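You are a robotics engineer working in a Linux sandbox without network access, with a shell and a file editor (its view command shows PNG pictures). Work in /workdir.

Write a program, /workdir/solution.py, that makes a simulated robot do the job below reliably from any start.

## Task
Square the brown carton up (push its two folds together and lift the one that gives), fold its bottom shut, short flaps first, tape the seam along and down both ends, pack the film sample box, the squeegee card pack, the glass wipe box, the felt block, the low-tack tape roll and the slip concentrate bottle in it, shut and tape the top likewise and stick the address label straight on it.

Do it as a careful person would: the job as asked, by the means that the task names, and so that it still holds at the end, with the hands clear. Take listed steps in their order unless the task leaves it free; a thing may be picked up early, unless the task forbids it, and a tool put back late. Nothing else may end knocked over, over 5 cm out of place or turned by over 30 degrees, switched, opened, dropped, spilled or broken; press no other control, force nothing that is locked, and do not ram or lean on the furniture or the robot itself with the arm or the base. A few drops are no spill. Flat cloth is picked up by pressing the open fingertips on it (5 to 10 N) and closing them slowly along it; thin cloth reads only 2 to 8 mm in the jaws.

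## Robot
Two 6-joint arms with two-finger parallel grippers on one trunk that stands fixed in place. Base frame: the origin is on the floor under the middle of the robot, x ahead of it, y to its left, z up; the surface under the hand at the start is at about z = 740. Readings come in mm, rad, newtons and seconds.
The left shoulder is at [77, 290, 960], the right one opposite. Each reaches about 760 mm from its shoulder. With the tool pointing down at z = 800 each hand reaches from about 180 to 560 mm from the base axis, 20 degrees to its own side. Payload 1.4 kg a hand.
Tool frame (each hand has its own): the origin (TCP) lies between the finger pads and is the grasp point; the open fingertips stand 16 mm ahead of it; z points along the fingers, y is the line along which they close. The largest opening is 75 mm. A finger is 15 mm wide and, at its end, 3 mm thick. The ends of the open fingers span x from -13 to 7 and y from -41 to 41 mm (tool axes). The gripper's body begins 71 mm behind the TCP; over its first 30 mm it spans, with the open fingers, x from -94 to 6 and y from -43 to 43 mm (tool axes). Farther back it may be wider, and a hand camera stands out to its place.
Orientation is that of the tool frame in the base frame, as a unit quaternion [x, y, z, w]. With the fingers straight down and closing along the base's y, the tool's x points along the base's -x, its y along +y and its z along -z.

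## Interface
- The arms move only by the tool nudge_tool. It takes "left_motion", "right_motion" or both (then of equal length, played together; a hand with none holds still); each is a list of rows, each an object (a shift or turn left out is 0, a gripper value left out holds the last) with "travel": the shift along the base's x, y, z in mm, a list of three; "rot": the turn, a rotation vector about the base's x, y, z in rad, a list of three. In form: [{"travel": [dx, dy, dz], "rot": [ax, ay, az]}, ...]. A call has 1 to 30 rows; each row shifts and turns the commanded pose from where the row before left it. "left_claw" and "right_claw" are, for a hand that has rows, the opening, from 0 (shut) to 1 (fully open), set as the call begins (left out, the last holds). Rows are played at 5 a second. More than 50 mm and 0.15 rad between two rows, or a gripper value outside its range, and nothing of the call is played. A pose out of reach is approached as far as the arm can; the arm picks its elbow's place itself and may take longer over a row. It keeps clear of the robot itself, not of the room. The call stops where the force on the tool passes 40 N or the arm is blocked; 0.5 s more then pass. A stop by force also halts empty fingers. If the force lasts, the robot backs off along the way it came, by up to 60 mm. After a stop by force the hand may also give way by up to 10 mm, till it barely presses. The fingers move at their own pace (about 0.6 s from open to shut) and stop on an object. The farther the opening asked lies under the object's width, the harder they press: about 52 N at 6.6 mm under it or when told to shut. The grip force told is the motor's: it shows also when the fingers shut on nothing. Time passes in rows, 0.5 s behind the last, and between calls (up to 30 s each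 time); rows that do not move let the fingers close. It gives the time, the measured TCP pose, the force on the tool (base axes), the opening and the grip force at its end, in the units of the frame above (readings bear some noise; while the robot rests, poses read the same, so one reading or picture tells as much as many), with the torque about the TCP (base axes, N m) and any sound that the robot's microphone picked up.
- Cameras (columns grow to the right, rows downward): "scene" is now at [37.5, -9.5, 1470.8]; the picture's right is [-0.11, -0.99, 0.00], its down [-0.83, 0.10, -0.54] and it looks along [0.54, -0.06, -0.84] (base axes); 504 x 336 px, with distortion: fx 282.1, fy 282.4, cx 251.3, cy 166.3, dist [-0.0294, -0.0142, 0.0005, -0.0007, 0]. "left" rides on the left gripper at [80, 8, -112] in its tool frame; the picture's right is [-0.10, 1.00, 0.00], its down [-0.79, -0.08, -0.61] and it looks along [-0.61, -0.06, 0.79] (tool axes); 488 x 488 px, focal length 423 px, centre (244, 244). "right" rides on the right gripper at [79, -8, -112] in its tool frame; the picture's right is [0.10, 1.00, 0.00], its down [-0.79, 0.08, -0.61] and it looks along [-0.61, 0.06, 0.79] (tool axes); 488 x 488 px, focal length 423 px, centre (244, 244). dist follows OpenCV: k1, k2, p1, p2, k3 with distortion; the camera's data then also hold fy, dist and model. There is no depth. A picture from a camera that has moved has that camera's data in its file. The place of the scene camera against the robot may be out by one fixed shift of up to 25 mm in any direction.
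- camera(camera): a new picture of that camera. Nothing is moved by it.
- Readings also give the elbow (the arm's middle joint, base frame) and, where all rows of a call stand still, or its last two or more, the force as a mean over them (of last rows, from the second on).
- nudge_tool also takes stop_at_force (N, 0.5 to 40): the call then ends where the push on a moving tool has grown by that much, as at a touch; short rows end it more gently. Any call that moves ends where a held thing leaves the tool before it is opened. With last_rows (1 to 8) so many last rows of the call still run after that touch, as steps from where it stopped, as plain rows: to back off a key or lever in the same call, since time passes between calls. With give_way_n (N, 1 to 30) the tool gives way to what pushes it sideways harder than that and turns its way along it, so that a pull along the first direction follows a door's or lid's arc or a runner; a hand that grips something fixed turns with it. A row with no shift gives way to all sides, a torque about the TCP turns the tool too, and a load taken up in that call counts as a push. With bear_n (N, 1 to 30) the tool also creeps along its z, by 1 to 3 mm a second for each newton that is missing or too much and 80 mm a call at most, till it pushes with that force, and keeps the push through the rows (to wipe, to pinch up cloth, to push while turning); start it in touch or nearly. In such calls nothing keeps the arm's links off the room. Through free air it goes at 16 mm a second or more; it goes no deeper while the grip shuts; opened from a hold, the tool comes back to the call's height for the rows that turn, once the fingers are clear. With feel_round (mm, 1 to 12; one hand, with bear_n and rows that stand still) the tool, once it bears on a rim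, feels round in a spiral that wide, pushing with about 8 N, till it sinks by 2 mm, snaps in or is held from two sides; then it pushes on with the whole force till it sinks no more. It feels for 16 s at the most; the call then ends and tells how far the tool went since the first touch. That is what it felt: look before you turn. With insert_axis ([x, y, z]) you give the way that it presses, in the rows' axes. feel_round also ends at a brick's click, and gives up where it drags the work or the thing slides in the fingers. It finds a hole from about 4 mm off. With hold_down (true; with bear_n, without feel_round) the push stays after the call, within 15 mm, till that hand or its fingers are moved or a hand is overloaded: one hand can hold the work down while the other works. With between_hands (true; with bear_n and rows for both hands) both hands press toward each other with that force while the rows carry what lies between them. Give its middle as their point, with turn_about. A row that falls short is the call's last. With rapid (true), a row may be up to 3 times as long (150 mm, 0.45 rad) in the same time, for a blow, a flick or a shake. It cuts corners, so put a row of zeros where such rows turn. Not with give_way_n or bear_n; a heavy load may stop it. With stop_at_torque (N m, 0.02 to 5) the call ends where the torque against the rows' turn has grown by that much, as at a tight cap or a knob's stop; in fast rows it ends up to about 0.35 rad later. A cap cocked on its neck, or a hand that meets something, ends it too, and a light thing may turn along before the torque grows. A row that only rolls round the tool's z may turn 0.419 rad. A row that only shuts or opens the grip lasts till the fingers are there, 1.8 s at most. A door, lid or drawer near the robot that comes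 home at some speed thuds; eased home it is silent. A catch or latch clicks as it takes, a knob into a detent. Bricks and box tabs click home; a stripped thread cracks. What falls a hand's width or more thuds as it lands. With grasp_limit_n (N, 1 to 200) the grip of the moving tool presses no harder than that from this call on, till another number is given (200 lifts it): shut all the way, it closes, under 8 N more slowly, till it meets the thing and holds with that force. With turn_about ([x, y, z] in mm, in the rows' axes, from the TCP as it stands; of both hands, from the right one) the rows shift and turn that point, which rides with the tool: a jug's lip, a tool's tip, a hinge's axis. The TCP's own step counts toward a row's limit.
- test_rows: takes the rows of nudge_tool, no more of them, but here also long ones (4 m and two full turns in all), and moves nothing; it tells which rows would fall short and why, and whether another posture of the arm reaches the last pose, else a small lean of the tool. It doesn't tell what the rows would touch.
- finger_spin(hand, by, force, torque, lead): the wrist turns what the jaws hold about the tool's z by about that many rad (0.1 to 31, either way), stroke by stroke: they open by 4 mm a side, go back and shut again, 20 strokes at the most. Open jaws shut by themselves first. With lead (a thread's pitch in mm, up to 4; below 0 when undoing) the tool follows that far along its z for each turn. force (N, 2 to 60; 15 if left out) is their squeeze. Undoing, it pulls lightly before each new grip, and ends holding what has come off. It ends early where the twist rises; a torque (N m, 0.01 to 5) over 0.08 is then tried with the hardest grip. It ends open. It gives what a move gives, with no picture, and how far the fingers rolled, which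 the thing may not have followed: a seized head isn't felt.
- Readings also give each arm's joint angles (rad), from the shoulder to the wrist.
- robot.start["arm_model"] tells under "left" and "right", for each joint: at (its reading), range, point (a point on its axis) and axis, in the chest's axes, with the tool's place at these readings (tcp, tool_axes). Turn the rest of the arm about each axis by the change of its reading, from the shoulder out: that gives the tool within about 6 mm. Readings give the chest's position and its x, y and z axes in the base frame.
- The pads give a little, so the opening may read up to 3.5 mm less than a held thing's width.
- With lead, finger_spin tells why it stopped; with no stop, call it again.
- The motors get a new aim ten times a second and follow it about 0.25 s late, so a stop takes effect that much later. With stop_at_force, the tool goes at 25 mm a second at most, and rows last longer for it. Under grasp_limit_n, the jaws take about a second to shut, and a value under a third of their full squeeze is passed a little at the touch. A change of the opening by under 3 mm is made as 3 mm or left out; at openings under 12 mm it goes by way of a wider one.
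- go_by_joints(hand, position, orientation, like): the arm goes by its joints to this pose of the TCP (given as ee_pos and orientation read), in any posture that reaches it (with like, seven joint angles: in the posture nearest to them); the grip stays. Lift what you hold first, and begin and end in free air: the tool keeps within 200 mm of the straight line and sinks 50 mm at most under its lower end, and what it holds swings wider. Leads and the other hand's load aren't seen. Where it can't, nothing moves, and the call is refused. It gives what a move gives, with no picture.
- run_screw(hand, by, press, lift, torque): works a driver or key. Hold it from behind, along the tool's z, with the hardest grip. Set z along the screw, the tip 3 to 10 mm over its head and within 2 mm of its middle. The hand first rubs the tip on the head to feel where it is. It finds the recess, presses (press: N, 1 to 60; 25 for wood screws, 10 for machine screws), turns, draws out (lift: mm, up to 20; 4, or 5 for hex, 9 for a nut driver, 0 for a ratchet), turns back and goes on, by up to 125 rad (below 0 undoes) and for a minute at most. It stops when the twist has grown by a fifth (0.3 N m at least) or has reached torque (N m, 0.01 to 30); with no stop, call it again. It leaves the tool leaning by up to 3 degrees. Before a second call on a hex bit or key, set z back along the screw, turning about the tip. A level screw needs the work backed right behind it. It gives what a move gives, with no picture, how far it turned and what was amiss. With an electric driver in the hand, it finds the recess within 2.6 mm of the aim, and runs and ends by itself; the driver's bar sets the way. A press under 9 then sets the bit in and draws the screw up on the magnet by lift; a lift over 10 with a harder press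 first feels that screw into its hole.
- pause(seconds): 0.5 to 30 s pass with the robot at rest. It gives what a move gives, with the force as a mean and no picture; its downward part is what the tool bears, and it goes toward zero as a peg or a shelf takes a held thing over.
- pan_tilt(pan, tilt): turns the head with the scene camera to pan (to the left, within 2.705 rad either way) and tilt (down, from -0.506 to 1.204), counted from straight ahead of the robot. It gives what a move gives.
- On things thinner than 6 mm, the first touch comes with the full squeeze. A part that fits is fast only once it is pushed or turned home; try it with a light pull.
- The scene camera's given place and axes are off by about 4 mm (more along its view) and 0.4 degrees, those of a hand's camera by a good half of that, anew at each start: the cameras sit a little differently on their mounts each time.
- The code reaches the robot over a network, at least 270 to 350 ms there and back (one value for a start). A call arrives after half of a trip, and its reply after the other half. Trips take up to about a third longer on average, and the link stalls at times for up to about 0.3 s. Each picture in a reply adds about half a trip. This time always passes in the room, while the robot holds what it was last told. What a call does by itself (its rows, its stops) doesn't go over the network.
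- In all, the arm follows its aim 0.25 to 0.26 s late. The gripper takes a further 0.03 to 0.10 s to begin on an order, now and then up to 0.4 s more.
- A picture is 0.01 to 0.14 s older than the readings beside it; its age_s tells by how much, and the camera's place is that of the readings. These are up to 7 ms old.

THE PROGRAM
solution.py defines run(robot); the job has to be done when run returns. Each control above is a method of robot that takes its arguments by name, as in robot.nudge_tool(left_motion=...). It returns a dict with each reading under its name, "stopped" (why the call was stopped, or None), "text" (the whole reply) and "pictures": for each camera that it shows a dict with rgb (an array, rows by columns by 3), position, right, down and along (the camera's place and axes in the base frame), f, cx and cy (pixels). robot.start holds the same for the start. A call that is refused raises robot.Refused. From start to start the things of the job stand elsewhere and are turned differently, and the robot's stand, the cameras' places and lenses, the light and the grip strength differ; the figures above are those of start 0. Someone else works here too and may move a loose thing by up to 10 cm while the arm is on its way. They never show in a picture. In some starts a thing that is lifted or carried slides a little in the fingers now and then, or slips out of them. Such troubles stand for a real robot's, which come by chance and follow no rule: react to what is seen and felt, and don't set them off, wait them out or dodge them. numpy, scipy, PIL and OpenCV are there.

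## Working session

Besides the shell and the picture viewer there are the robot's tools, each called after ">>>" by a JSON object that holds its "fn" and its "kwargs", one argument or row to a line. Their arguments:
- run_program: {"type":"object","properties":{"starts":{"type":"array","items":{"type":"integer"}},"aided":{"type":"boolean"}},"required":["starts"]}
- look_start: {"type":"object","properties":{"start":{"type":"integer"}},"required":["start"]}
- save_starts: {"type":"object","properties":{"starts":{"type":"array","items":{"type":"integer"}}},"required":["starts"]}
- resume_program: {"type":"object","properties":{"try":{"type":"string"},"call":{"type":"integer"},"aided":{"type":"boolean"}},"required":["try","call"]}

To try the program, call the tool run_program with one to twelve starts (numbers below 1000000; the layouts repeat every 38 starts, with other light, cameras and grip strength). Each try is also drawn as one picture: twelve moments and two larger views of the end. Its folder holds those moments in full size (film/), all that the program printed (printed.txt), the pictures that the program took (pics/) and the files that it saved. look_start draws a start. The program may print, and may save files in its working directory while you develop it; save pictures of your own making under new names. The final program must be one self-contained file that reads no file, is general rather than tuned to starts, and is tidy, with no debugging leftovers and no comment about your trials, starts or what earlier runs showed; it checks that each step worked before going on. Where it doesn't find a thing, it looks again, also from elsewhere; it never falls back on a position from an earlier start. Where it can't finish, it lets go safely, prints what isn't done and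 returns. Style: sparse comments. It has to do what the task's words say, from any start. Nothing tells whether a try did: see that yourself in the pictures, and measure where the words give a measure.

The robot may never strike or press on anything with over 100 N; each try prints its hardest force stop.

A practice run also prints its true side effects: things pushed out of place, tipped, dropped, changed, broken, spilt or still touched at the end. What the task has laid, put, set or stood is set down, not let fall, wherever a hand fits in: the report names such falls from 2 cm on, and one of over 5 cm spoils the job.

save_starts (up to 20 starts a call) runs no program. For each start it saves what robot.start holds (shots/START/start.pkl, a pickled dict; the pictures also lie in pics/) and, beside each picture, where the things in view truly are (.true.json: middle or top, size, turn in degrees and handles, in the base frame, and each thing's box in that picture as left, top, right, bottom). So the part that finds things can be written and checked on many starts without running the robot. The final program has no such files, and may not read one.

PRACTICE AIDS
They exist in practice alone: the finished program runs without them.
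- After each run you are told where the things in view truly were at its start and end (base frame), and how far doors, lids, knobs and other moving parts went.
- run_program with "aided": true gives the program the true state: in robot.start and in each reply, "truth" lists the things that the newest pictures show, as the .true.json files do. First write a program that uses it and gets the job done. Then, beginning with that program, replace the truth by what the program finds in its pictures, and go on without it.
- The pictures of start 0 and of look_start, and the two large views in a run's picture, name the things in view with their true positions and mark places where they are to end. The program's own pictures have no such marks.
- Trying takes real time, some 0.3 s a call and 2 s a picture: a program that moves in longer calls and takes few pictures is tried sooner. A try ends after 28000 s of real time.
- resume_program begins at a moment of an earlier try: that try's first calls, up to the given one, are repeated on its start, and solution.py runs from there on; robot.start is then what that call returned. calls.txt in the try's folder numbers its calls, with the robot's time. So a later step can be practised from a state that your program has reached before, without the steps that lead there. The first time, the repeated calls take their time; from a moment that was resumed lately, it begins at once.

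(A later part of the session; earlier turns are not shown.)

View /workdir/v/a.png

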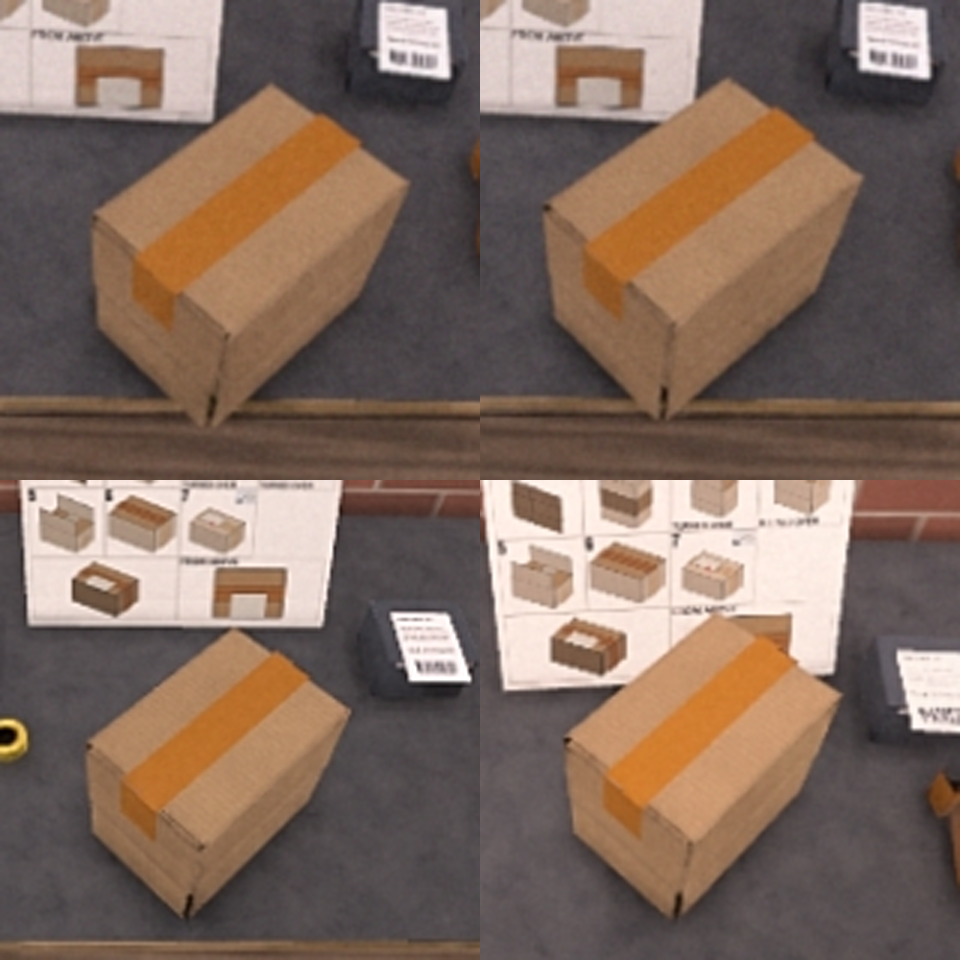

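```bash
cd /workdir && cat src/tape.py; sed -n 1,87p src/cam.py
```

```text
# ---------------------------------------------------------------- taping

ROLL, ROLLER, ROLLER_RADIUS = vec(38, 9, 0), vec(142, -50, -1), 12.0
GUN_LEVEL = TABLE + 29
GUN_SOLIDS = [((-16, -45, -29), (92, 63, 29)), ((-153, -30, -15), (-16, -8, 15)), ((85, -63, -29), (154, -15, 25))]
GUN_BALLS = np.array([(38 + 30 * math.cos(a), 9 + 30 * math.sin(a), 0, 30) for a in np.arange(6) * math.pi / 3]
                     + [(x, -19, 0, 17) for x in (-140, -110, -80, -50, -25)]
                     + [(x, y, z, 15) for x, y in ((140, -48), (112, -42), (85, -40)) for z in (-14, 12)])
FIRST_GRIP = pose((-68, -19, -6), facing(-EZ, -EX))
WORK_GRIP = pose((-50, -19, -6), facing(-EZ, EX))
END_ROLL, TAIL, LEAN_IN, LEAN_OUT = LENGTH / 2 + BOARD + ROLLER_RADIUS, 58.0, -20.0, 44.0


def gun_at(S, s, z, lean):
    """The gun with its roller's axis at (s, z) over the seam S and its handle leant forward by lean."""
    x, y = vec(-math.sin(lean), 0, -math.cos(lean)), vec(-math.cos(lean), 0, math.sin(lean))
    return S @ pointed((s, 0, z), np.column_stack([x, y, np.cross(x, y)]), ROLLER)


def gun_balls(grip):
    return np.c_[apply(inv(grip), GUN_BALLS[:, :3]), GUN_BALLS[:, 3]]


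def gun_solids(G):
    return [block(G, *corners) for corners in GUN_SOLIDS]


class Taping:
    def gun_lies(self, G):
        self.gun, self.bot.solids['gun'] = G, gun_solids(G)

    def find_gun(self):
        before = place_of(self.gun)
        x = self.confirm('right', lambda x: gun_shape(level(*x, GUN_LEVEL)), gun_colours, before, (6, 6, 0.05))
        if x is not None:
            self.gun_lies(level(*x, GUN_LEVEL))
        return x is not None and norm((x - before) * (1, 1, 100)) < 20

    def gun_merit(self, G, grip):
        return self.bot.merit('right', [G @ grip, shifted(G @ grip, 60 * EZ)], skip=['arm', 'gun', 'table'], opening=60)

    def grip_gun(self, grip):
        """Take the gun by its handle; False if it was not where it should be."""
        b, arm = self.bot, self.bot.arm['right']
        self.alone('right', shifted(self.gun @ grip, 60 * EZ), claw={'right': 60})
        b.settle('right')
        if not self.find_gun():
            return False
        b.move(right=shifted(self.gun @ grip, 30 * EZ), speed=80)
        b.move(right=self.gun @ grip, speed=80)
        b.settle('right', within=2, tries=1)
        b.move(claw={'right': 0}, rest=3)
        self.note('gun gripped w%.1f' % b.width('right')) #DEV
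        if abs(b.width('right') - 21.5) > 3 or norm(b.error('right')) > 10:
            b.move(claw={'right': 60}, rest=2)
            b.move(right=shifted(self.gun @ grip, 60 * EZ))
            return False
        arm.grasp(4.3, apply(inv(grip), (20, 0, 0)), gun_balls(grip), 60)
        self.gun_home = self.gun if self.gun_home is None else self.gun_home
        del b.solids['gun']
        b.move(right=shifted(self.gun @ grip, 45 * EZ), speed=60)
        return True

    def lay_gun(self, G, grip):
        b, arm = self.bot, self.bot.arm['right']
        b.travel(right=shifted(G @ grip, 45 * EZ), speed=160)
        b.move(right=shifted(G @ grip, 22 * EZ), speed=80)
        b.settle('right', within=2.5, tries=1)
        b.move(right=G @ grip, speed=40)
        arm.release()
        b.move(right=G @ grip, rest=1)
        b.move(claw={'right': 60}, rest=2)
        b.move(right=shifted(G @ grip, 60 * EZ), speed=120)
        self.gun_lies(G)

    def gun_spots(self):
        """Places near the gun's own from which it can be taken the other way round."""
        others = [s for name, group in self.bot.solids.items() if name != 'gun' for s in group]
        for turn, dx, dy in itertools.product(range(35, 96, 10), (-80, -50, -20, 10), (-90, -60, -30, 0, 30)):
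            G = shifted(turned(self.gun_home, EZ, rad(turn), apply(self.gun_home, ROLL)), (dx, dy, 0))
            points = beads(gun_solids(G), 25)[:, :3]
            room = min(distances(points, others).min() - 25, self.on_table(points) + 15, self.off_work(gun_solids(G)), 20)
            if room > -5:
                yield min(room, self.gun_merit(G, FIRST_GRIP), self.gun_merit(G, WORK_GRIP)) - 0.03 * (turn + norm((dx + 50, dy + 30))), turn, dx, dy, G

    def take_gun(self):
        """Get the gun into the hand ready for taping, turning it on the table first if need be."""
        for _ in range(8):
            if self.gun_merit(self.gun, WORK_GRIP) > 0:
                if self.grip_gun(WORK_GRIP):
                    return
            elif self.grip_gun(FIRST_GRIP):
                self.lay_gun(self.choose(self.gun_spots(), 'turn the tape gun', -8)[-1], FIRST_GRIP)
        raise Trouble('could not take the tape gun')

    def return_gun(self):
        for _ in range(5):
            if abs(twist(inv(self.gun_home) @ self.gun) * (1, 1, 1, 150, 150, 150)).max() < 15:
                return
            grip = max((FIRST_GRIP, WORK_GRIP), key=lambda g: min(self.gun_merit(G, g) for G in (self.gun, self.gun_home)))
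            if self.grip_gun(grip):
                self.lay_gun(self.gun_home, grip)
                self.find_gun()
        raise Trouble('could not put the tape gun back')

    def seam(self, end):
        """Frame on the shut flaps: x along the seam from right to left, z up."""
        B = self.box.pose
        x = unit(B[:3, 0] * (1, 1, 0))
        x = x * np.sign(x @ (-0.4, 1, 0))
        return pose(apply(B, (0, 0, END[end] * (RIM['front'] + BOARD))), np.column_stack([x, np.cross(EZ, x), EZ]))

    def tape_path(self, S):
        marks = ((-165, -40, LEAN_IN), (-END_ROLL, -TAIL, LEAN_IN), (-END_ROLL, 0, LEAN_IN), (0, 12, 0),
                 (105, 12, LEAN_OUT - 12), (END_ROLL, -TAIL, LEAN_OUT), (END_ROLL + 30, -TAIL, LEAN_OUT - 20))
        return [gun_at(S, s, z, rad(lean)) @ self.gun_grip for s, z, lean in marks]

    def seam_hold(self, S, z):
        return S @ pointed((55, 0, z), leaning(math.pi, rad(40), math.pi))

    def side_hold(self, S):
        """Where the left hand can bear on the carton while the gun goes down the far end."""
        b = self.bot
        gun = b.arm['right'].balls(np.array([b.posture('right', T) for T in self.tape_path(S)[4:]]), 22)
        for s, heading, lean, roll in itertools.product((-60, 0, 60), (90, 120, 150), (35, 55), (180, 120)):
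            T = S @ pointed((s, -50, 0), leaning(rad(heading), rad(lean), rad(roll)))
            poses = [shifted(T, 12 * EZ), shifted(T, 45 * EZ)]
            score = b.merit('left', poses, skip=['arm', 'carton'], opening=0)
            if score > 0:
                score = min(score, ball_gaps(gun, b.arm['left'].balls(b.posture('left', T), 0)).min() - 10)
            yield score - 0.02 * (abs(s) + lean), s, heading, lean, roll, T

    def roll_to(self, S, s, z, lean, force, speed=35.0):
        """Run the roller to a place, bearing on the carton with a force given in the seam's axes."""
        b = self.bot
        goal, push = gun_at(S, s, z, rad(lean)) @ self.gun_grip, S[:3, :3] @ force
        stop = b.move(right=goal, press={'right': push}, speed=speed, spin=0.35, least=3)
        miss = self.roller(S) - (s, 0, z)
        if stop or abs(miss).max() > 17:
            self.rep(S, (s, z)) #DEV
            raise Trouble('the roller has left its track')
        free = np.asarray(force) == 0
        if abs(miss[free]).max() > 3:
            b.move(right=shifted(goal, -S[:3, :3] @ np.clip(miss * free, -10, 10)), speed=30)
        self.rep(S, (s, z)) #DEV

    def roller(self, S):
        return apply(inv(S) @ self.bot.at('right') @ inv(self.gun_grip), ROLLER)

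    def glide(self, S, lean, *places, speed=30.0):
        self.bot.move(right=[gun_at(S, s, z, rad(lean)) @ self.gun_grip for s, z in places], speed=speed)

    def listen(self):
        """Check by ear that tape has come off the roll since last time, and is still whole."""
        heard, self.bot.heard = self.bot.heard, ''
        if 'rip' not in heard or 'snap' in heard:
            raise Trouble('the tape has not taken')

    def tape(self, end):
        """Hold the flaps shut with the left hand and run the tape up the right end, along the seam and down the left end."""
        b, box = self.bot, self.box
        S = self.seam(end)
        b.arm['right'].contact = apply(inv(self.gun_grip), ROLLER)
        self.together(right=self.tape_path(S)[0], left=self.seam_hold(S, 80), claw={'left': 64}, speed=180)
        if self.stirred():
            raise Trouble('the carton has been moved')
        b.settle('left')
        b.move(left=self.seam_hold(S, 38), speed=60)
        b.move(left=self.seam_hold(S, 20), press={'left': -10 * EZ}, speed=30)
        b.move(left=self.seam_hold(S, 0), press={'left': -16 * EZ}, claw={'left': 26}, speed=18)
        self.note('seam held') #DEV
        box.flaps.update({(wall, end): math.pi / 2 for wall in RIM})
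        if b.error('left')[2] > 16 or not self.survey():
            raise Trouble('the flaps do not close')
        self.shot('gun held') #DEV
        self.ck('held') #DEV
        S = self.tape_up(self.seam(end))
        self.tape_along(S)
        self.tape_down(S)

    def tape_up(self, S):
        """Start the tape on the right end; gives the seam's frame as the wall was felt to be."""
        b = self.bot
        self.glide(S, LEAN_IN, (-END_ROLL - 14, -TAIL), speed=60)
        b.settle('right')
        b.heard = ''
        self.roll_to(S, -END_ROLL, -TAIL, LEAN_IN, (0, 0, 0), speed=20)
        self.roll_to(S, -END_ROLL, -TAIL, LEAN_IN, (5.5, 0, 0))
        self.roll_to(S, -END_ROLL, -25, LEAN_IN, (5.5, 0, 0))
        S = S @ pose((self.roller(S)[0] + END_ROLL, 0, 0))
        self.roll_to(S, -END_ROLL, -9, LEAN_IN, (4.5, 0, 0), speed=15)
        self.roll_to(S, -END_ROLL, -9, LEAN_IN, (0, 0, 0))
        self.listen()
        return S

    def tape_along(self, S):
        b = self.bot
        self.glide(S, LEAN_IN, (-END_ROLL - 3, 8), (-119, 17))
        self.roll_to(S, -103, 15, LEAN_IN, (0, 0, 0), speed=20)
        self.roll_to(S, -102, 12, LEAN_IN, (0, 0, -5))
        self.roll_to(S, -85, 12, LEAN_IN + 3, (0, 0, -6), speed=20)
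        self.roll_to(S, -45, 12, -8, (0, 0, -7))
        self.roll_to(S, 8, 12, 0, (0, 0, -9))
        self.listen()
        b.move(press={'left': np.zeros(3)}, least=3)
        b.move(left=shifted(b.aim('left'), S[:3, :3] @ (30, 0, 50)), speed=80)
        b.travel(left=self.aside('left'), claw={'left': 0})
        self.roll_to(S, 60, 12, 18, (0, 0, -7))
        self.roll_to(S, 102, 12, LEAN_OUT - 12, (0, 0, -5.5), speed=25)
        self.listen()

    def tape_down(self, S):
        b = self.bot
        *_, hold = self.choose(self.side_hold(S), 'hold the carton')
        b.travel(left=shifted(hold, 45 * EZ))
        b.move(left=hold, speed=50)
        b.move(press={'left': -15 * EZ}, least=4)
        self.ck('side') #DEV
        self.roll_to(S, 103, 12, LEAN_OUT - 12, (0, 0, 0))
        self.glide(S, LEAN_OUT, (121, 15), (END_ROLL + 4, 6))
        self.roll_to(S, END_ROLL + 2, -10, LEAN_OUT, (0, 0, 0), speed=20)
        self.roll_to(S, END_ROLL, -10, LEAN_OUT, (-4.5, 0, 0))
        self.roll_to(S, END_ROLL, -TAIL, LEAN_OUT, (-5.5, 0, 0), speed=25)
        self.listen()
        self.ck('down') #DEV
        for lean in (36, 29, 22, 15):
            self.roll_to(S, END_ROLL + 0.4 * (LEAN_OUT - lean), -TAIL, lean, (-3, 0, 0))
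            if 'snap' in b.heard:
                break
        self.roll_to(S, END_ROLL + 25, -TAIL, lean, (0, 0, 0))
        b.move(press={'left': np.zeros(3)}, least=3)
        b.move(left=shifted(b.aim('left'), 50 * EZ), right=gun_at(S, END_ROLL + 40, -TAIL + 30, rad(lean)) @ self.gun_grip, speed=60)
        b.arm['right'].contact = TIP
        b.travel(left=self.aside('left'))


# ---------------------------------------------------------------- pictures

def sample(image, pixels):
    m = np.asarray(pixels, np.float32).reshape(-1, 1, 2)
    out = [cv2.remap(image, m[i:i + 30000], None, cv2.INTER_LINEAR, borderMode=cv2.BORDER_REPLICATE) for i in range(0, len(m), 30000)]
    return np.concatenate(out).reshape(np.shape(pixels)[:-1] + image.shape[2:])


def ramp(x, zero, one):
    return np.clip((x - zero) / (one - zero), 0, 1)


class View:
    """A picture with its camera's lens and pose (x right, y down, z along), and colours relative to the table's."""

    def __init__(self, picture):
        self.rgb = np.asarray(picture['rgb'], np.float32)
        x, z = unit(picture['right']), unit(picture['along'])
        x = unit(x - z * (x @ z))
        self.pose = pose(picture['position'], np.column_stack([x, np.cross(z, x), z]))
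        self.focal = vec(picture['f'], picture.get('fy', picture['f']))
        self.centre = vec(picture['cx'], picture['cy'])
        self.dist = np.asarray(picture.get('dist', np.zeros(5)), float)
        self.size = vec(self.rgb.shape[1], self.rgb.shape[0])
        self.open, self.worktop = np.ones((2, *self.rgb.shape[:2]), np.float32)
        self.balanced = (self.rgb + 2) / self.grey()
        self.hue, self.saturation, self.light = cv2.split(cv2.cvtColor(cv2.GaussianBlur(self.balanced, (0, 0), 0.7), cv2.COLOR_RGB2HSV))

    def grey(self):
        pixels = self.pixels()[::4, ::4].reshape(-1, 2)
        colours = cv2.blur(self.rgb, (3, 3))[::4, ::4].reshape(-1, 3) + 2
        plain = (colours.min(1) > 0.7 * colours.max(1)) & (colours.max(1) < 170)
        plain &= (abs(self.on_level(pixels, TABLE)[:, :2] - (520, 0)) < (330, 620)).all(1)
        return np.median(colours[plain], 0) if plain.sum() > 100 else np.full(3, 64, np.float32)

    def pixels(self):
        return np.stack(np.meshgrid(np.arange(self.size[0]), np.arange(self.size[1])), -1)

    def coloured(self, hue, width, saturation):
        glare = ramp(cv2.blur(self.rgb, (3, 3)).max(-1), 235, 252)
        off = abs(wrap(self.hue - hue - 7 * glare * (hue < 60), 360)) - 7 * glare
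        return ramp(off, 1.4 * width, width) * ramp(self.saturation * (1 + 0.3 * glare), 0.7 * saturation, saturation) * ramp(self.light, 0.25, 0.45)

    def white(self):
        return ramp(self.light, 1.45, 1.9) * ramp(self.saturation, 0.32, 0.22)

    def bend(self, u):
        k1, k2, p1, p2, k3 = self.dist
        x, y = u[..., 0], u[..., 1]
        r = np.minimum(x * x + y * y, 2.0)
        return np.stack([x * k + 2 * p1 * x * y + p2 * (r + 2 * x * x), y * k + p1 * (r + 2 * y * y) + 2 * p2 * x * y], -1)

    def project(self, points, camera=None):
        c = apply(inv(self.pose if camera is None else camera), points)
        return self.bend(c[..., :2] / np.maximum(c[..., 2:], 1.0)) * self.focal + self.centre

    def rays(self, pixels):
        d = (np.asarray(pixels, float) - self.centre) / self.focal
        u = d.copy()
        for _ in range(8 * self.dist.any()):
            u += d - self.bend(u)
        return np.concatenate([u, np.ones_like(u[..., :1])], -1) @ self.pose[:3, :3].T

    def on_level(self, pixels, z):
        d = self.rays(pixels)
        return self.pose[:3, 3] + d * ((z - self.pose[2, 3]) / np.minimum(d[..., 2:], -1e-6))

    def inside(self, pixels, border=2):
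        return ((pixels >= border) & (pixels <= self.size - 1 - border)).all(-1)

    def paint(self, clouds, grow=0):
        """Where in the picture the convex hulls of these sets of points lie."""
        mask = np.zeros(self.rgb.shape[:2], np.uint8)
        for points in clouds:
            corners = np.round(8 * np.clip(self.project(points), -3000, 3000)).astype(np.int32)
            cv2.fillConvexPoly(mask, cv2.convexHull(corners), 1, shift=3)
        return cv2.dilate(mask, np.ones((2 * grow + 1,) * 2, np.uint8)).astype(np.float32)

    def hide_balls(self, centres, radii):
        depth = apply(inv(self.pose), centres)[:, 2]
        for c, z, r, p in zip(centres, depth, radii, self.project(centres)):
            if z > r + 20 and self.inside(p, -150):
                slant = norm(c - self.pose[:3, 3]) / z
                cv2.circle(self.open, tuple(int(a) for a in p), int(r * slant * self.focal[0] / z + 1), 0, -1)
```

```bash
cd /workdir && cat src/bot.py
```

```text
# ---------------------------------------------------------------- motion

class Trouble(Exception):
    pass


TIP = vec(0, 0, 16)
STIFFNESS = vec(80, 80, 80, 10, 10, 10)
LAG = np.radians([0.25, 0.6, 0.55, 0.35, 0.5, 0.4])
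PLAY = np.radians([0.16, 0.04, 0.02, 0.04, 0.04, 0.05])
FLEX = np.radians([0.0, -0.05, -0.03, -0.66, -0.95, -0.1])
# An arm's errors: joint zeros, extra flex of four joints, the shift and turn of its foot, and those of its camera.
SKEW_USUAL = np.r_[np.radians([0, 0.3, -0.15]), np.zeros(9), -1.7, 0, rad(-0.88), np.zeros(7)]
SKEW_SPREAD = np.r_[np.radians([0.4, 0.4, 0.35, 2.6, 1.3, 2.4, 0.015, 0.04, 0.15, 0.2]),
                    8, 2.5, 2, np.radians([0.2, 0.35, 0.25]), 1.6, 1.3, 4.5, np.radians([0.15, 0.1, 0.15])]


def small(x):
    return pose(x[:3], Rotation.from_rotvec(x[3:6]).as_matrix())


def twist(T):
    return np.r_[T[:3, 3], rotvec(T)]


def joint_axes(side, q):
    s = SIGN[side]
    shoulder, elbow, wrist, palm, T = arm_points(side, q)
    t = vec(s * math.sin(q[0]), math.cos(q[0]), 0)
    axes = np.array([-s * EZ, t, t, t, s * unit(np.cross(palm - wrist, t)), -s * T[:3, 2]])
    return np.array([vec(60, s * 300, 960), shoulder, elbow, wrist, palm, palm]), axes, T


def torques(side, q, point, force):
    """Joint torques (N m) made by a force at a point."""
    origins, axes, _ = joint_axes(side, q)
    return (np.cross(point - origins, force) * axes).sum(1) / 1000


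def own_weight(side, q):
    shoulder, elbow, wrist, palm, T = arm_points(side, q)
    origins, axes, _ = joint_axes(side, q)
    total = np.zeros(6)
    for count, mass, point in ((2, 1.2, (shoulder + elbow) / 2), (3, 1.0, (elbow + wrist) / 2), (4, 0.45, wrist),
                               (5, 0.4, palm), (6, 0.7, apply(T, (-38, 0, -95)))):
        total[:count] += (np.cross(point - origins, -9.81e-3 * mass * EZ) * axes).sum(1)[:count]
    return total


class Arm:
    """One arm: what it was told, and how its true pose differs from its readings."""

    def __init__(self, side, reading):
        self.side = side
        self.skew = SKEW_USUAL
        self.sent = reading
        self.way = np.zeros(6)
        self.trim = np.zeros(6)
        self.load = (0.0, np.zeros(3))
        self.press, self.contact = np.zeros(3), TIP
        self.opening, self.holds, self.taken = 75.0, np.zeros((0, 4)), None
        self.aim = self.true(reading)

    def grasp(self, weight, centre, holds, opening):
        """Note a thing as held, with the pose and opening at which it can be set down again."""
        self.load, self.holds, self.taken = (weight, centre), holds, (self.aim, opening)

    def release(self):
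        self.load, self.holds, self.taken = (0.0, np.zeros(3)), np.zeros((0, 4)), None

    def balls(self, Q, opening=None, skip=()):
        hand = hand_balls(self.side, self.opening if opening is None else opening, 'fingers' not in skip)
        return arm_balls(self.side, Q, hand if 'load' in skip else np.r_[hand, self.holds])

    def carried(self, q):
        """Joint torques from the thing in the hand and from the push that is asked for."""
        weight, centre = self.load
        if not weight and not self.press.any():
            return np.zeros(6)
        T = arm_points(self.side, q)[4]
        return torques(self.side, q, apply(T, centre), -weight * EZ) + torques(self.side, q, apply(T, self.contact), -self.press)

    def bent(self, q, skew, way):
        flex = FLEX + np.r_[0, skew[6:10], 0]
        return skew[:6] - flex * (own_weight(self.side, q) + self.carried(q)) - PLAY * way

    def mount(self, skew):
        foot = pose((60, SIGN[self.side] * 300, 960))
        return foot @ small(skew[10:16]) @ inv(foot)

    def true(self, reading, skew=None, way=None):
        skew, way = self.skew if skew is None else skew, self.way if way is None else way
        q = solve_arm(self.side, reading)[0]
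        bent = arm_points(self.side, q + self.bent(q, skew, way))[4]
        return self.mount(skew) @ bent @ inv(arm_points(self.side, q)[4]) @ reading

    def joints(self, T):
        """Motor angles that bring the tool truly to T, and their distance from the limits."""
        q, margin = solve_arm(self.side, inv(self.mount(self.skew)) @ T)
        reach = min(q[2] - FORE_BEND - 0.15, margin if q[2] <= FORE_BEND + 1e-6 else 9)
        q = q - self.bent(q, self.skew, self.way)
        return q, float(min((q - LOW).min(), (HIGH - q).min(), reach))

    def reached(self, q):
        return self.true(arm_points(self.side, q)[4])

    def order(self, T, press):
        """The pose to command next, with friction and load allowed for."""
        step = self.joints(T)[0] - self.joints(self.aim)[0]
        self.way = np.clip(self.way + step / rad(0.15), -1, 1)
        self.trim = self.trim * np.exp(-abs(step) / 0.12)
        self.aim, self.press = T, press
        q = self.joints(T)[0]
        q = q + LAG * self.way + self.trim - np.clip(self.carried(q) / STIFFNESS, -0.43, 0.43)
        self.sent = arm_points(self.side, np.clip(q, LOW + 0.012, HIGH - 0.012))[4]
        return self.sent


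class Bot:
    """Both arms, moved in true base coordinates."""

    def __init__(self, robot):
        self.robot = robot
        self.last = robot.start
        self.arm = {h: Arm(h, self.reading(h)) for h in SIDES}
        self.solids, self.shroud = {}, []
        self.heard = ''

    def reading(self, h):
        return pose(self.last[h + '_ee_pos'], Rotation.from_quat(self.last[h + '_orientation']).as_matrix())

    def at(self, h):
        return self.arm[h].true(self.reading(h))

    def aim(self, h):
        return self.arm[h].aim

    def width(self, h):
        return self.last[h + '_width']

    def error(self, h):
        return self.at(h)[:3, 3] - self.aim(h)[:3, 3]

    def push(self, h):
        """The outer force on the tool, from how far the joints stand off their aims."""
        arm = self.arm[h]
        q = solve_arm(h, self.reading(h))[0]
        off = (q - solve_arm(h, arm.sent)[0] + LAG * arm.way) * STIFFNESS - arm.carried(q)
        point = apply(self.at(h), arm.contact)
        J = np.column_stack([torques(h, q, point, e) for e in np.eye(3)])
        noise = LAG * STIFFNESS
        return np.linalg.lstsq(J / noise[:, None], off / noise, rcond=None)[0] - arm.press

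    def move(self, left=None, right=None, speed=180.0, spin=0.6, claw=None, rest=0, press=None, least=1, **options):
        """Play lists of poses, both hands in step; returns why it stopped early, or None."""
        paths = {h: [p] if isinstance(p, np.ndarray) else list(p) for h, p in zip(SIDES, (left, right)) if p is not None}
        for h in [*(claw or {}), *(press or {})]:
            paths.setdefault(h, [self.aim(h)])
        tracks = {h: [self.aim(h)] for h in paths}
        for k in range(max(len(p) for p in paths.values())):
            ends = {h: (tracks[h][-1], p[min(k, len(p) - 1)]) for h, p in paths.items()}
            n = max(max(norm(b[:3, 3] - a[:3, 3]) / speed, norm(rotvec(b @ inv(a))) / spin) for a, b in ends.values())
            n = max(1, math.ceil(5 * n - 1e-6), least)
            for h, (a, b) in ends.items():
                tracks[h] += [blend(a, b, (i + 1) / n) for i in range(n)]
        for h, t in tracks.items():
            t += [t[-1]] * rest
            worst = min((self.arm[h].joints(T) for T in t), key=lambda a: a[1])
            if worst[1] < -0.01: print('  !! margin', h, round(worst[1], 2), [round(float(a), 2) for a in worst[0]]) #DEV
        count = len(next(iter(tracks.values()))) - 1
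        chunk = math.ceil(count / math.ceil(count / 26))
        rise = np.minimum(np.arange(count + 1) / (count - rest), 1)[:, None]
        for h in tracks:
            now = self.arm[h].press
            tracks[h] = list(zip(tracks[h], now + rise * (np.asarray((press or {}).get(h, now)) - now)))
        for i in range(0, count, chunk):
            stop = self.play({h: t[i:i + chunk + 1] for h, t in tracks.items()}, claw or {}, options)
            if stop:
                return stop
        return None

    def play(self, tracks, claw, options):
        orders = {h: [self.arm[h].sent] + [self.arm[h].order(*step) for step in t[1:]] for h, t in tracks.items()}
        while len(next(iter(orders.values()))) > 1:
            fine = {h: o[:1] for h, o in orders.items()}
            for k in range(len(next(iter(orders.values()))) - 1):
                n = max(max(norm(o[k + 1][:3, 3] - o[k][:3, 3]) / 49.5, norm(rotvec(o[k + 1] @ inv(o[k]))) / 0.149) for o in orders.values())
                n = max(1, math.ceil(n))
                for h, o in orders.items():
                    fine[h] += [blend(o[k], o[k + 1], (i + 1) / n) for i in range(n)]
            call = {h + '_motion': [{'travel': (B[:3, 3] - A[:3, 3]).tolist(), 'rot': rotvec(B @ inv(A)).tolist()}
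                                    for A, B in zip(o[:30], o[1:31])] for h, o in fine.items()}
            call.update({h + '_claw': float(np.clip(w / 75.0, 0, 1)) for h, w in claw.items()})
            try:
                self.last = self.robot.nudge_tool(**call, **options)
            except self.robot.Refused as why:
                self.pause(0.5)
                self.last = {**self.last, 'stopped': 'refused: %s' % why}
            for h, w in claw.items():
                self.arm[h].opening = max(w, min(self.width(h), self.arm[h].opening))
            self.heard += ' '.join(re.findall(r'heard: ([^\n]*)', self.last['text']))
            self.log(tracks) #DEV
            stop = self.last['stopped'] or ('out of reach' if 'out of reach' in self.last['text'] else None)
            if not stop and any(norm(self.push(h)) > 18 + norm(self.last[h + '_contact_force']) for h in SIDES):
                stop = 'the push gave way'
            if not stop:
                orders = {h: o[30:] for h, o in fine.items()}
            elif 'left the tool' in stop:
                lost = [h for h in tracks if self.arm[h].taken and OTHER[h] + ' hand' not in stop]
                if lost:
                    self.arm[lost[0]].release()
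                    for h in tracks:
                        self.resync(h)
                    raise Trouble('a thing slipped out of the %s hand' % lost[0])
                row = int(re.search(r'row (\d+)', stop)[1])
                orders = {h: [self.reading(h)] + o[min(row, len(o) - 1):] for h, o in fine.items()}
            else:
                for h in SIDES if re.search('blocked|gave way', stop) else tracks:
                    self.resync(h)
                return stop
        return None

    def pause(self, seconds):
        self.last = self.robot.pause(seconds=seconds)

    def resync(self, h):
        arm = self.arm[h]
        arm.sent, arm.way, arm.trim, arm.press = self.reading(h), np.zeros(6), np.zeros(6), np.zeros(3)
        arm.aim = self.at(h)

    def rebase(self, h):
        """In free air: if the hand is not where it was sent, take its orders to have been those that led to where it is."""
        arm = self.arm[h]
        if norm(self.error(h)) > 6:
            print('   rebase', h, self.error(h)) #DEV
            arm.aim, arm.trim = self.at(h), np.zeros(6)
            arm.order(arm.aim, np.zeros(3))

    def settle(self, *hands, within=1.5, tries=3):
        """In free air: trim the orders till the hands are where they were sent."""
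        for _ in range(tries):
            off = [h for h in hands if norm(self.error(h)) > within]
            if not off:
                break
            for h in off:
                arm = self.arm[h]
                arm.trim = np.clip(arm.trim + 0.8 * (arm.joints(arm.aim)[0] - solve_arm(h, self.reading(h))[0]), -0.15, 0.15)
            self.move(**{h: self.aim(h) for h in off})

    def posture(self, h, T=None):
        return solve_arm(h, self.aim(h) if T is None else T)[0]

    def gaps(self, h, Q, skip=(), other=None, opening=None, instead=None):
        """Least distance of an arm from the room and from the other arm, for each posture."""
        mine = centres, radii = self.arm[h].balls(Q, opening, skip)
        solids = [s for name, group in {**self.solids, **(instead or {})}.items() if name not in skip for s in group]
        gap = (distances(centres, solids) - radii).min(1)
        gap = np.minimum(gap, (distances(centres[:, 2:], BODY) - radii[2:]).min(1) - 5)
        gap = np.minimum(gap, ball_gaps((centres[:, :2], radii[:2]), (centres[:, 9:], radii[9:])))
        if 'table' not in skip:
            gap = np.minimum(gap, (centres[..., 2] - radii).min(1) - TABLE)
        if 'arm' not in skip:
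            gap = np.minimum(gap, ball_gaps(mine, self.arm[OTHER[h]].balls(self.posture(OTHER[h]) if other is None else other)) - 5)
        return gap

    def merit(self, h, poses, enough=25.0, **how):
        """How well an arm can take these poses, in mm of clearance; negative where it cannot."""
        solved = [self.arm[h].joints(T) for T in poses]
        slack = min(m for _, m in solved) - 0.03
        if slack < 0:
            return 100 * slack - 100
        return min(float(self.gaps(h, np.array([self.posture(h, T) for T in poses]), **how).min()), 200 * slack, enough)

    def travel(self, left=None, right=None, claw=None, speed=240.0):
        """Go to poses through free air, round whatever is known to stand in the way."""
        goals = {h: T for h, T in zip(SIDES, (left, right)) if T is not None}
        claw = claw or {}
        ends = {h: (self.posture(h), self.posture(h, T)) for h, T in goals.items()}

        def test(h, other, clear):
            opening = max(self.arm[h].opening, claw.get(h, 0))

            def room(Q):
                centres, radii = self.arm[h].balls(Q, opening)
                return np.array([self.gaps(h, Q, other=other, opening=opening), (distances(centres, self.shroud) - radii).min(1) + 15])
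            (a, b), need = ends[h], room(np.array(ends[h])).T[..., None] - 1
            limit = min(0.12, *[(np.minimum(q - LOW, HIGH - q)).min() - 1e-3 for q in ends[h]])

            def free(Q):
                least = np.minimum(*[k + 0.2 * np.linalg.norm((Q - q) * REACH, axis=1) for k, q in zip(need, (a, b))])
                inside = (np.minimum(Q - LOW, HIGH - Q).min(1) > limit) & (Q[:, 2] > min(0.5, a[2], b[2]) - 1e-3)
                return inside & (room(Q) > np.minimum(clear, least)).all(0)
            return free
        for clear, order in itertools.product((28, 10), itertools.permutations(goals)):
            ways, other = {}, None
            for h in order:
                blocked = self.gaps(h, ends[h][1], skip=[*self.solids, 'table'], other=other)[0] < -3
                ways[h] = None if blocked else find_way(*ends[h], test(h, other, clear))
                other = ends[h][1]
            if all(ways.values()):
                break
        else:
            raise Trouble('no free way for the %s arm' % ' and '.join(goals))
        paths = {h: self.rows_along(h, ways[h], goals[h], speed) for h in order}
        moves = [{h: path} for h, path in paths.items()]
        if len(paths) == 2:
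            n = max(map(len, paths.values()))
            both = {h: p + p[-1:] * (n - len(p)) for h, p in paths.items()}
            gaps = ball_gaps(*[self.arm[h].balls(np.array([self.posture(h, T) for T in p])) for h, p in both.items()])
            if gaps.min() > min(50.0, gaps[0] - 1, gaps[-1] - 1):
                moves = [both]
        for move in moves:
            stop = self.move(**move, claw={h: w for h, w in claw.items() if h in move}, speed=245, spin=0.745)
            if stop:
                raise Trouble('an arm was stopped on its way: ' + stop)

    def rows_along(self, h, way, goal, speed):
        """Poses a row apart along a joint-space path, easing off at its corners."""
        poses = []
        for a, b in zip(way, way[1:]):
            Ts = [arm_points(h, q)[4] for q in np.linspace(a, b, 9)]
            n = 8 * max(max(norm(B[:3, 3] - A[:3, 3]), 300 * norm(rotvec(B @ inv(A)))) for A, B in zip(Ts, Ts[1:])) / (0.17 * speed)
            steps = np.linspace(0, 1, math.ceil(n + 1e-6) + 1)[1:]
            poses += [arm_points(h, a + (b - a) * t)[4] for t in steps]
        return poses[:-1] + [goal]
```

```bash
cd /workdir && W=150 tools/lg 70_38 . NEVER | head -120
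```

```text
 poster [757.06, -136.56, 0.01, 0.52, 428.88, 307.69]
cal [1, 2, 1, 2, 1, 1, 2, 2, 2, 2, 1, 2, 2, 3, 3, 3, 2, 2, 2, 1, 1] [-7.1 8. -8.3] 1
gauge [ 4.1 -3.8] 0.018892093023814265
 poster [738.54, -126.07, 0.01, 0.52, 422.85, 303.48]
 stock v29 glass 1.78 [370 211] err [ 0. -1.] -0
 stock v29 low-t 1.74 [481 291] err [-0. -3.] 0
 stock v29 squee 1.74 [498 92] err [ 2. -1.] -1
 stock v29 film 1.83 [674 205] err [ 0. -2.] -0
 stock v29 felt 1.49 [651 -36] err [ 1. -0.] -1
 stock v29 slip 1.61 [401 86] err [ 3. -1.] 0
CK look round 105s call +54
 choose tape the carton here [14.4]
 choose pack the carton here [24.7]
 flat spot 20.870640097998773 [ 449.5 -194. -1.6] [ 449.5 -194. -1.6]
 spots [ 449.5 -194. -89.8] [425. -85. 138.] [385.4 45.7 142. ]
CK plan the work 105s call +54
 clearing glass wipe box [370.4 210.7]
 choose put the glass wipe box down [26.8]
 confirm v30 0.92 0.98 [371. 214. 754.]
 gripped w46.8 141s box 444,-190,746 yaw-90 z1.00,-0.00,0.00 sh2 | r e0,-1,3 F0,0,2 
 clearing squeegee card pack [498.4 92.2]
 choose put the squeegee card pack down [21.3]
 confirm v31 0.91 0.97 [497. 95. 749.]
 gripped w52.9 165s box 444,-190,746 yaw-90 z1.00,-0.00,0.00 sh2 | l e-2,2,-4 F0,-1,-1 r e0,-1,3 F0,0,3 
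 INHAND [170.1] squeegee [-26. -2. 9.] -> [-20. -3. 10.] w52.9
 clearing slip concentrate bottle [400.9 86.3]
 choose put the slip concentrate bottle down [20.0]
 confirm v32 0.83 0.94 [398. 88. 783.]
 gripped w33.0 188s box 444,-190,746 yaw-90 z1.00,-0.00,0.00 sh2 | r e0,-1,3 F-1,0,3 
 clearing felt block [650.6 -35.9]
 choose reach the felt block [-0.1, 'left', 48, 180]
 confirm v33 0.77 0.92 [635. -21. 752.]
 clearing felt block [634.9 -21.4]
 choose reach the felt block [-0.1, 'left', 48, 120]
 confirm v34 0.55 0.79 [670. -40. 752.]
 clearing felt block [669.6 -40.3]
 choose reach the felt block [-0.2, 'left', 60, 120]
 confirm v35 0.68 0.75 [647. -34. 752.]
 clearing felt block [646.7 -34.1]
 choose reach the felt block [-0.1, 'left', 48, -120]
 confirm v36 0.58 0.83 [660. -47. 752.]
 clearing felt block [659.5 -46.5]
 choose reach the felt block [-0.2, 'left', 60, -120]
 confirm v37 0.46 0.79 [661. -48. 752.]
 poster [738.56, -126.06, 0.01, 0.52, 422.86, 303.47]
 stock v39 glass 1.67 [437 194] err [ 0. -2.] -1
 stock v39 low-t 1.75 [481 291] err [ 0. -3.] 0
 stock v39 squee 1.70 [379 381] err [ 2. -3.] 2
 stock v39 film 1.84 [674 205] err [ 0. -2.] -0
 stock v39 felt 1.49 [651 -36] err [ 2. -0.] -1
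 stock v39 slip 1.63 [323 226] err [ 2. -1.] 0
 clearing felt block [650.6 -35.9]
 choose reach the felt block [-3.0, 'right', 35, 120]
 confirm v40 0.83 0.96 [653. -29. 752.]
 dragged 244s box 445,-190,746 yaw-90 z1.00,0.00,0.00 sh2 | r e0,-13,-2 F0,-2,5 
 dragged 247s box 445,-190,746 yaw-90 z1.00,0.00,0.00 sh2 | r e6,-4,-2 F1,-1,4 
 dragged 250s box 445,-190,746 yaw-90 z1.00,0.00,0.00 sh2 | r e6,-8,-2 F1,-1,5 
 confirm v41 0.83 0.92 [525. 93. 752.]
 clearing felt block [524.8 93. ]
 choose put the felt block down [12.4]
 confirm v42 0.67 0.86 [526. 90. 752.]
 gripped w35.7 270s box 444,-190,746 yaw-90 z1.00,-0.00,0.00 sh2 | l e0,1,-5 F0,0,-2 
 >> [272.2] stopped in row 3 (left hand): the held thing left the tool; the commanded pose is now the measured one
 clearing failed: a thing slipped out of the left hand
 poster [738.57, -126.08, 0.01, 0.52, 422.88, 303.47]
 stock v44 glass 1.66 [437 194] err [ 1. -2.] -1
 stock v44 low-t 1.75 [481 291] err [ 0. -3.] 0
 stock v44 squee 1.73 [379 381] err [ 2. -3.] 2
 stock v44 film 1.83 [674 205] err [ 0. -2.] -0
 stock v44 felt 1.57 [528 87] err [ 2. -2.] 1
 stock v44 slip 1.62 [323 226] err [ 2. -1.] 0
 clearing felt block [527.7 87.4]
 choose reach the felt block [0.0, 'left', 35, 180]
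 confirm v45 0.52 0.81 [542. 88. 752.]
 poster [738.58, -126.07, 0.01, 0.52, 422.86, 303.47]
 stock v47 glass 1.66 [437 194] err [ 1. -2.] -1
 stock v47 low-t 1.76 [481 291] err [ 0. -3.] 0
 stock v47 squee 1.73 [379 381] err [ 2. -3.] 1
 stock v47 film 1.83 [675 205] err [ 1. -2.] -0
 stock v47 felt 1.58 [528 88] err [ 2. -2.] -2
 stock v47 slip 1.63 [323 226] err [ 2. -1.] 0
 clearing felt block [527.9 87.6]
 choose reach the felt block [0.0, 'left', 35, 120]
 confirm v48 0.50 0.80 [539. 89. 752.]
 poster [738.6, -126.08, 0.01, 0.52, 422.87, 303.46]
 stock v50 glass 1.65 [437 194] err [ 1. -2.] -1
 stock v50 low-t 1.75 [481 291] err [ 0. -3.] 0
 stock v50 squee 1.72 [379 381] err [ 2. -3.] 2
 stock v50 film 1.83 [674 205] err [ 0. -2.] -0
 stock v50 felt 1.59 [528 88] err [ 2. -2.] 1
 stock v50 slip 1.63 [323 226] err [ 2. -1.] 0
 clearing felt block [527.7 87.6]
 choose reach the felt block [0.0, 'left', 35, -120]
 confirm v51 0.42 0.80 [526. 90. 752.]
 poster [738.56, -126.08, 0.01, 0.52, 422.87, 303.48]
 stock v53 glass 1.65 [437 194] err [ 1. -2.] -1
 stock v53 low-t 1.76 [481 291] err [ 0. -3.] 0
 stock v53 squee 1.70 [379 381] err [ 2. -2.] 2
 stock v53 film 1.84 [674 205] err [ 0. -2.] -0
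 stock v53 felt 1.58 [528 88] err [ 2. -1.] 0
 stock v53 slip 1.62 [323 226] err [ 2. -1.] 0
 clearing felt block [527.9 88. ]
 choose reach the felt block [-0.2, 'left', 15, 180]
 confirm v54 0.51 0.78 [526. 91. 752.]
 poster [738.56, -126.08, 0.01, 0.52, 422.87, 303.48]
 stock v56 glass 1.66 [437 194] err [ 1. -2.] -1
 stock v56 low-t 1.76 [481 291] err [ 0. -3.] 0
 stock v56 squee 1.71 [379 381] err [ 2. -3.] 2
 stock v56 film 1.83 [674 205] err [ 0. -2.] -0
 stock v56 felt 1.58 [528 88] err [ 2. -1.] -1
 stock v56 slip 1.63 [323 226] err [ 2. -1.] 0
 clearing felt block [528. 87.7]
 choose reach the felt block [-0.2, 'left', 15, 120]
 confirm v57 0.48 0.79 [525. 92. 752.]
 poster [738.58, -126.08, 0.01, 0.52, 422.87, 303.46]
 stock v59 glass 1.65 [437 194] err [ 1. -2.] -1
 stock v59 low-t 1.76 [481 291] err [ 0. -3.] 0
 stock v59 squee 1.72 [379 381] err [ 2. -3.] 2
 stock v59 film 1.83 [675 205] err [ 0. -2.] -0
 stock v59 felt 1.58 [528 88] err [ 2. -2.] -2
```

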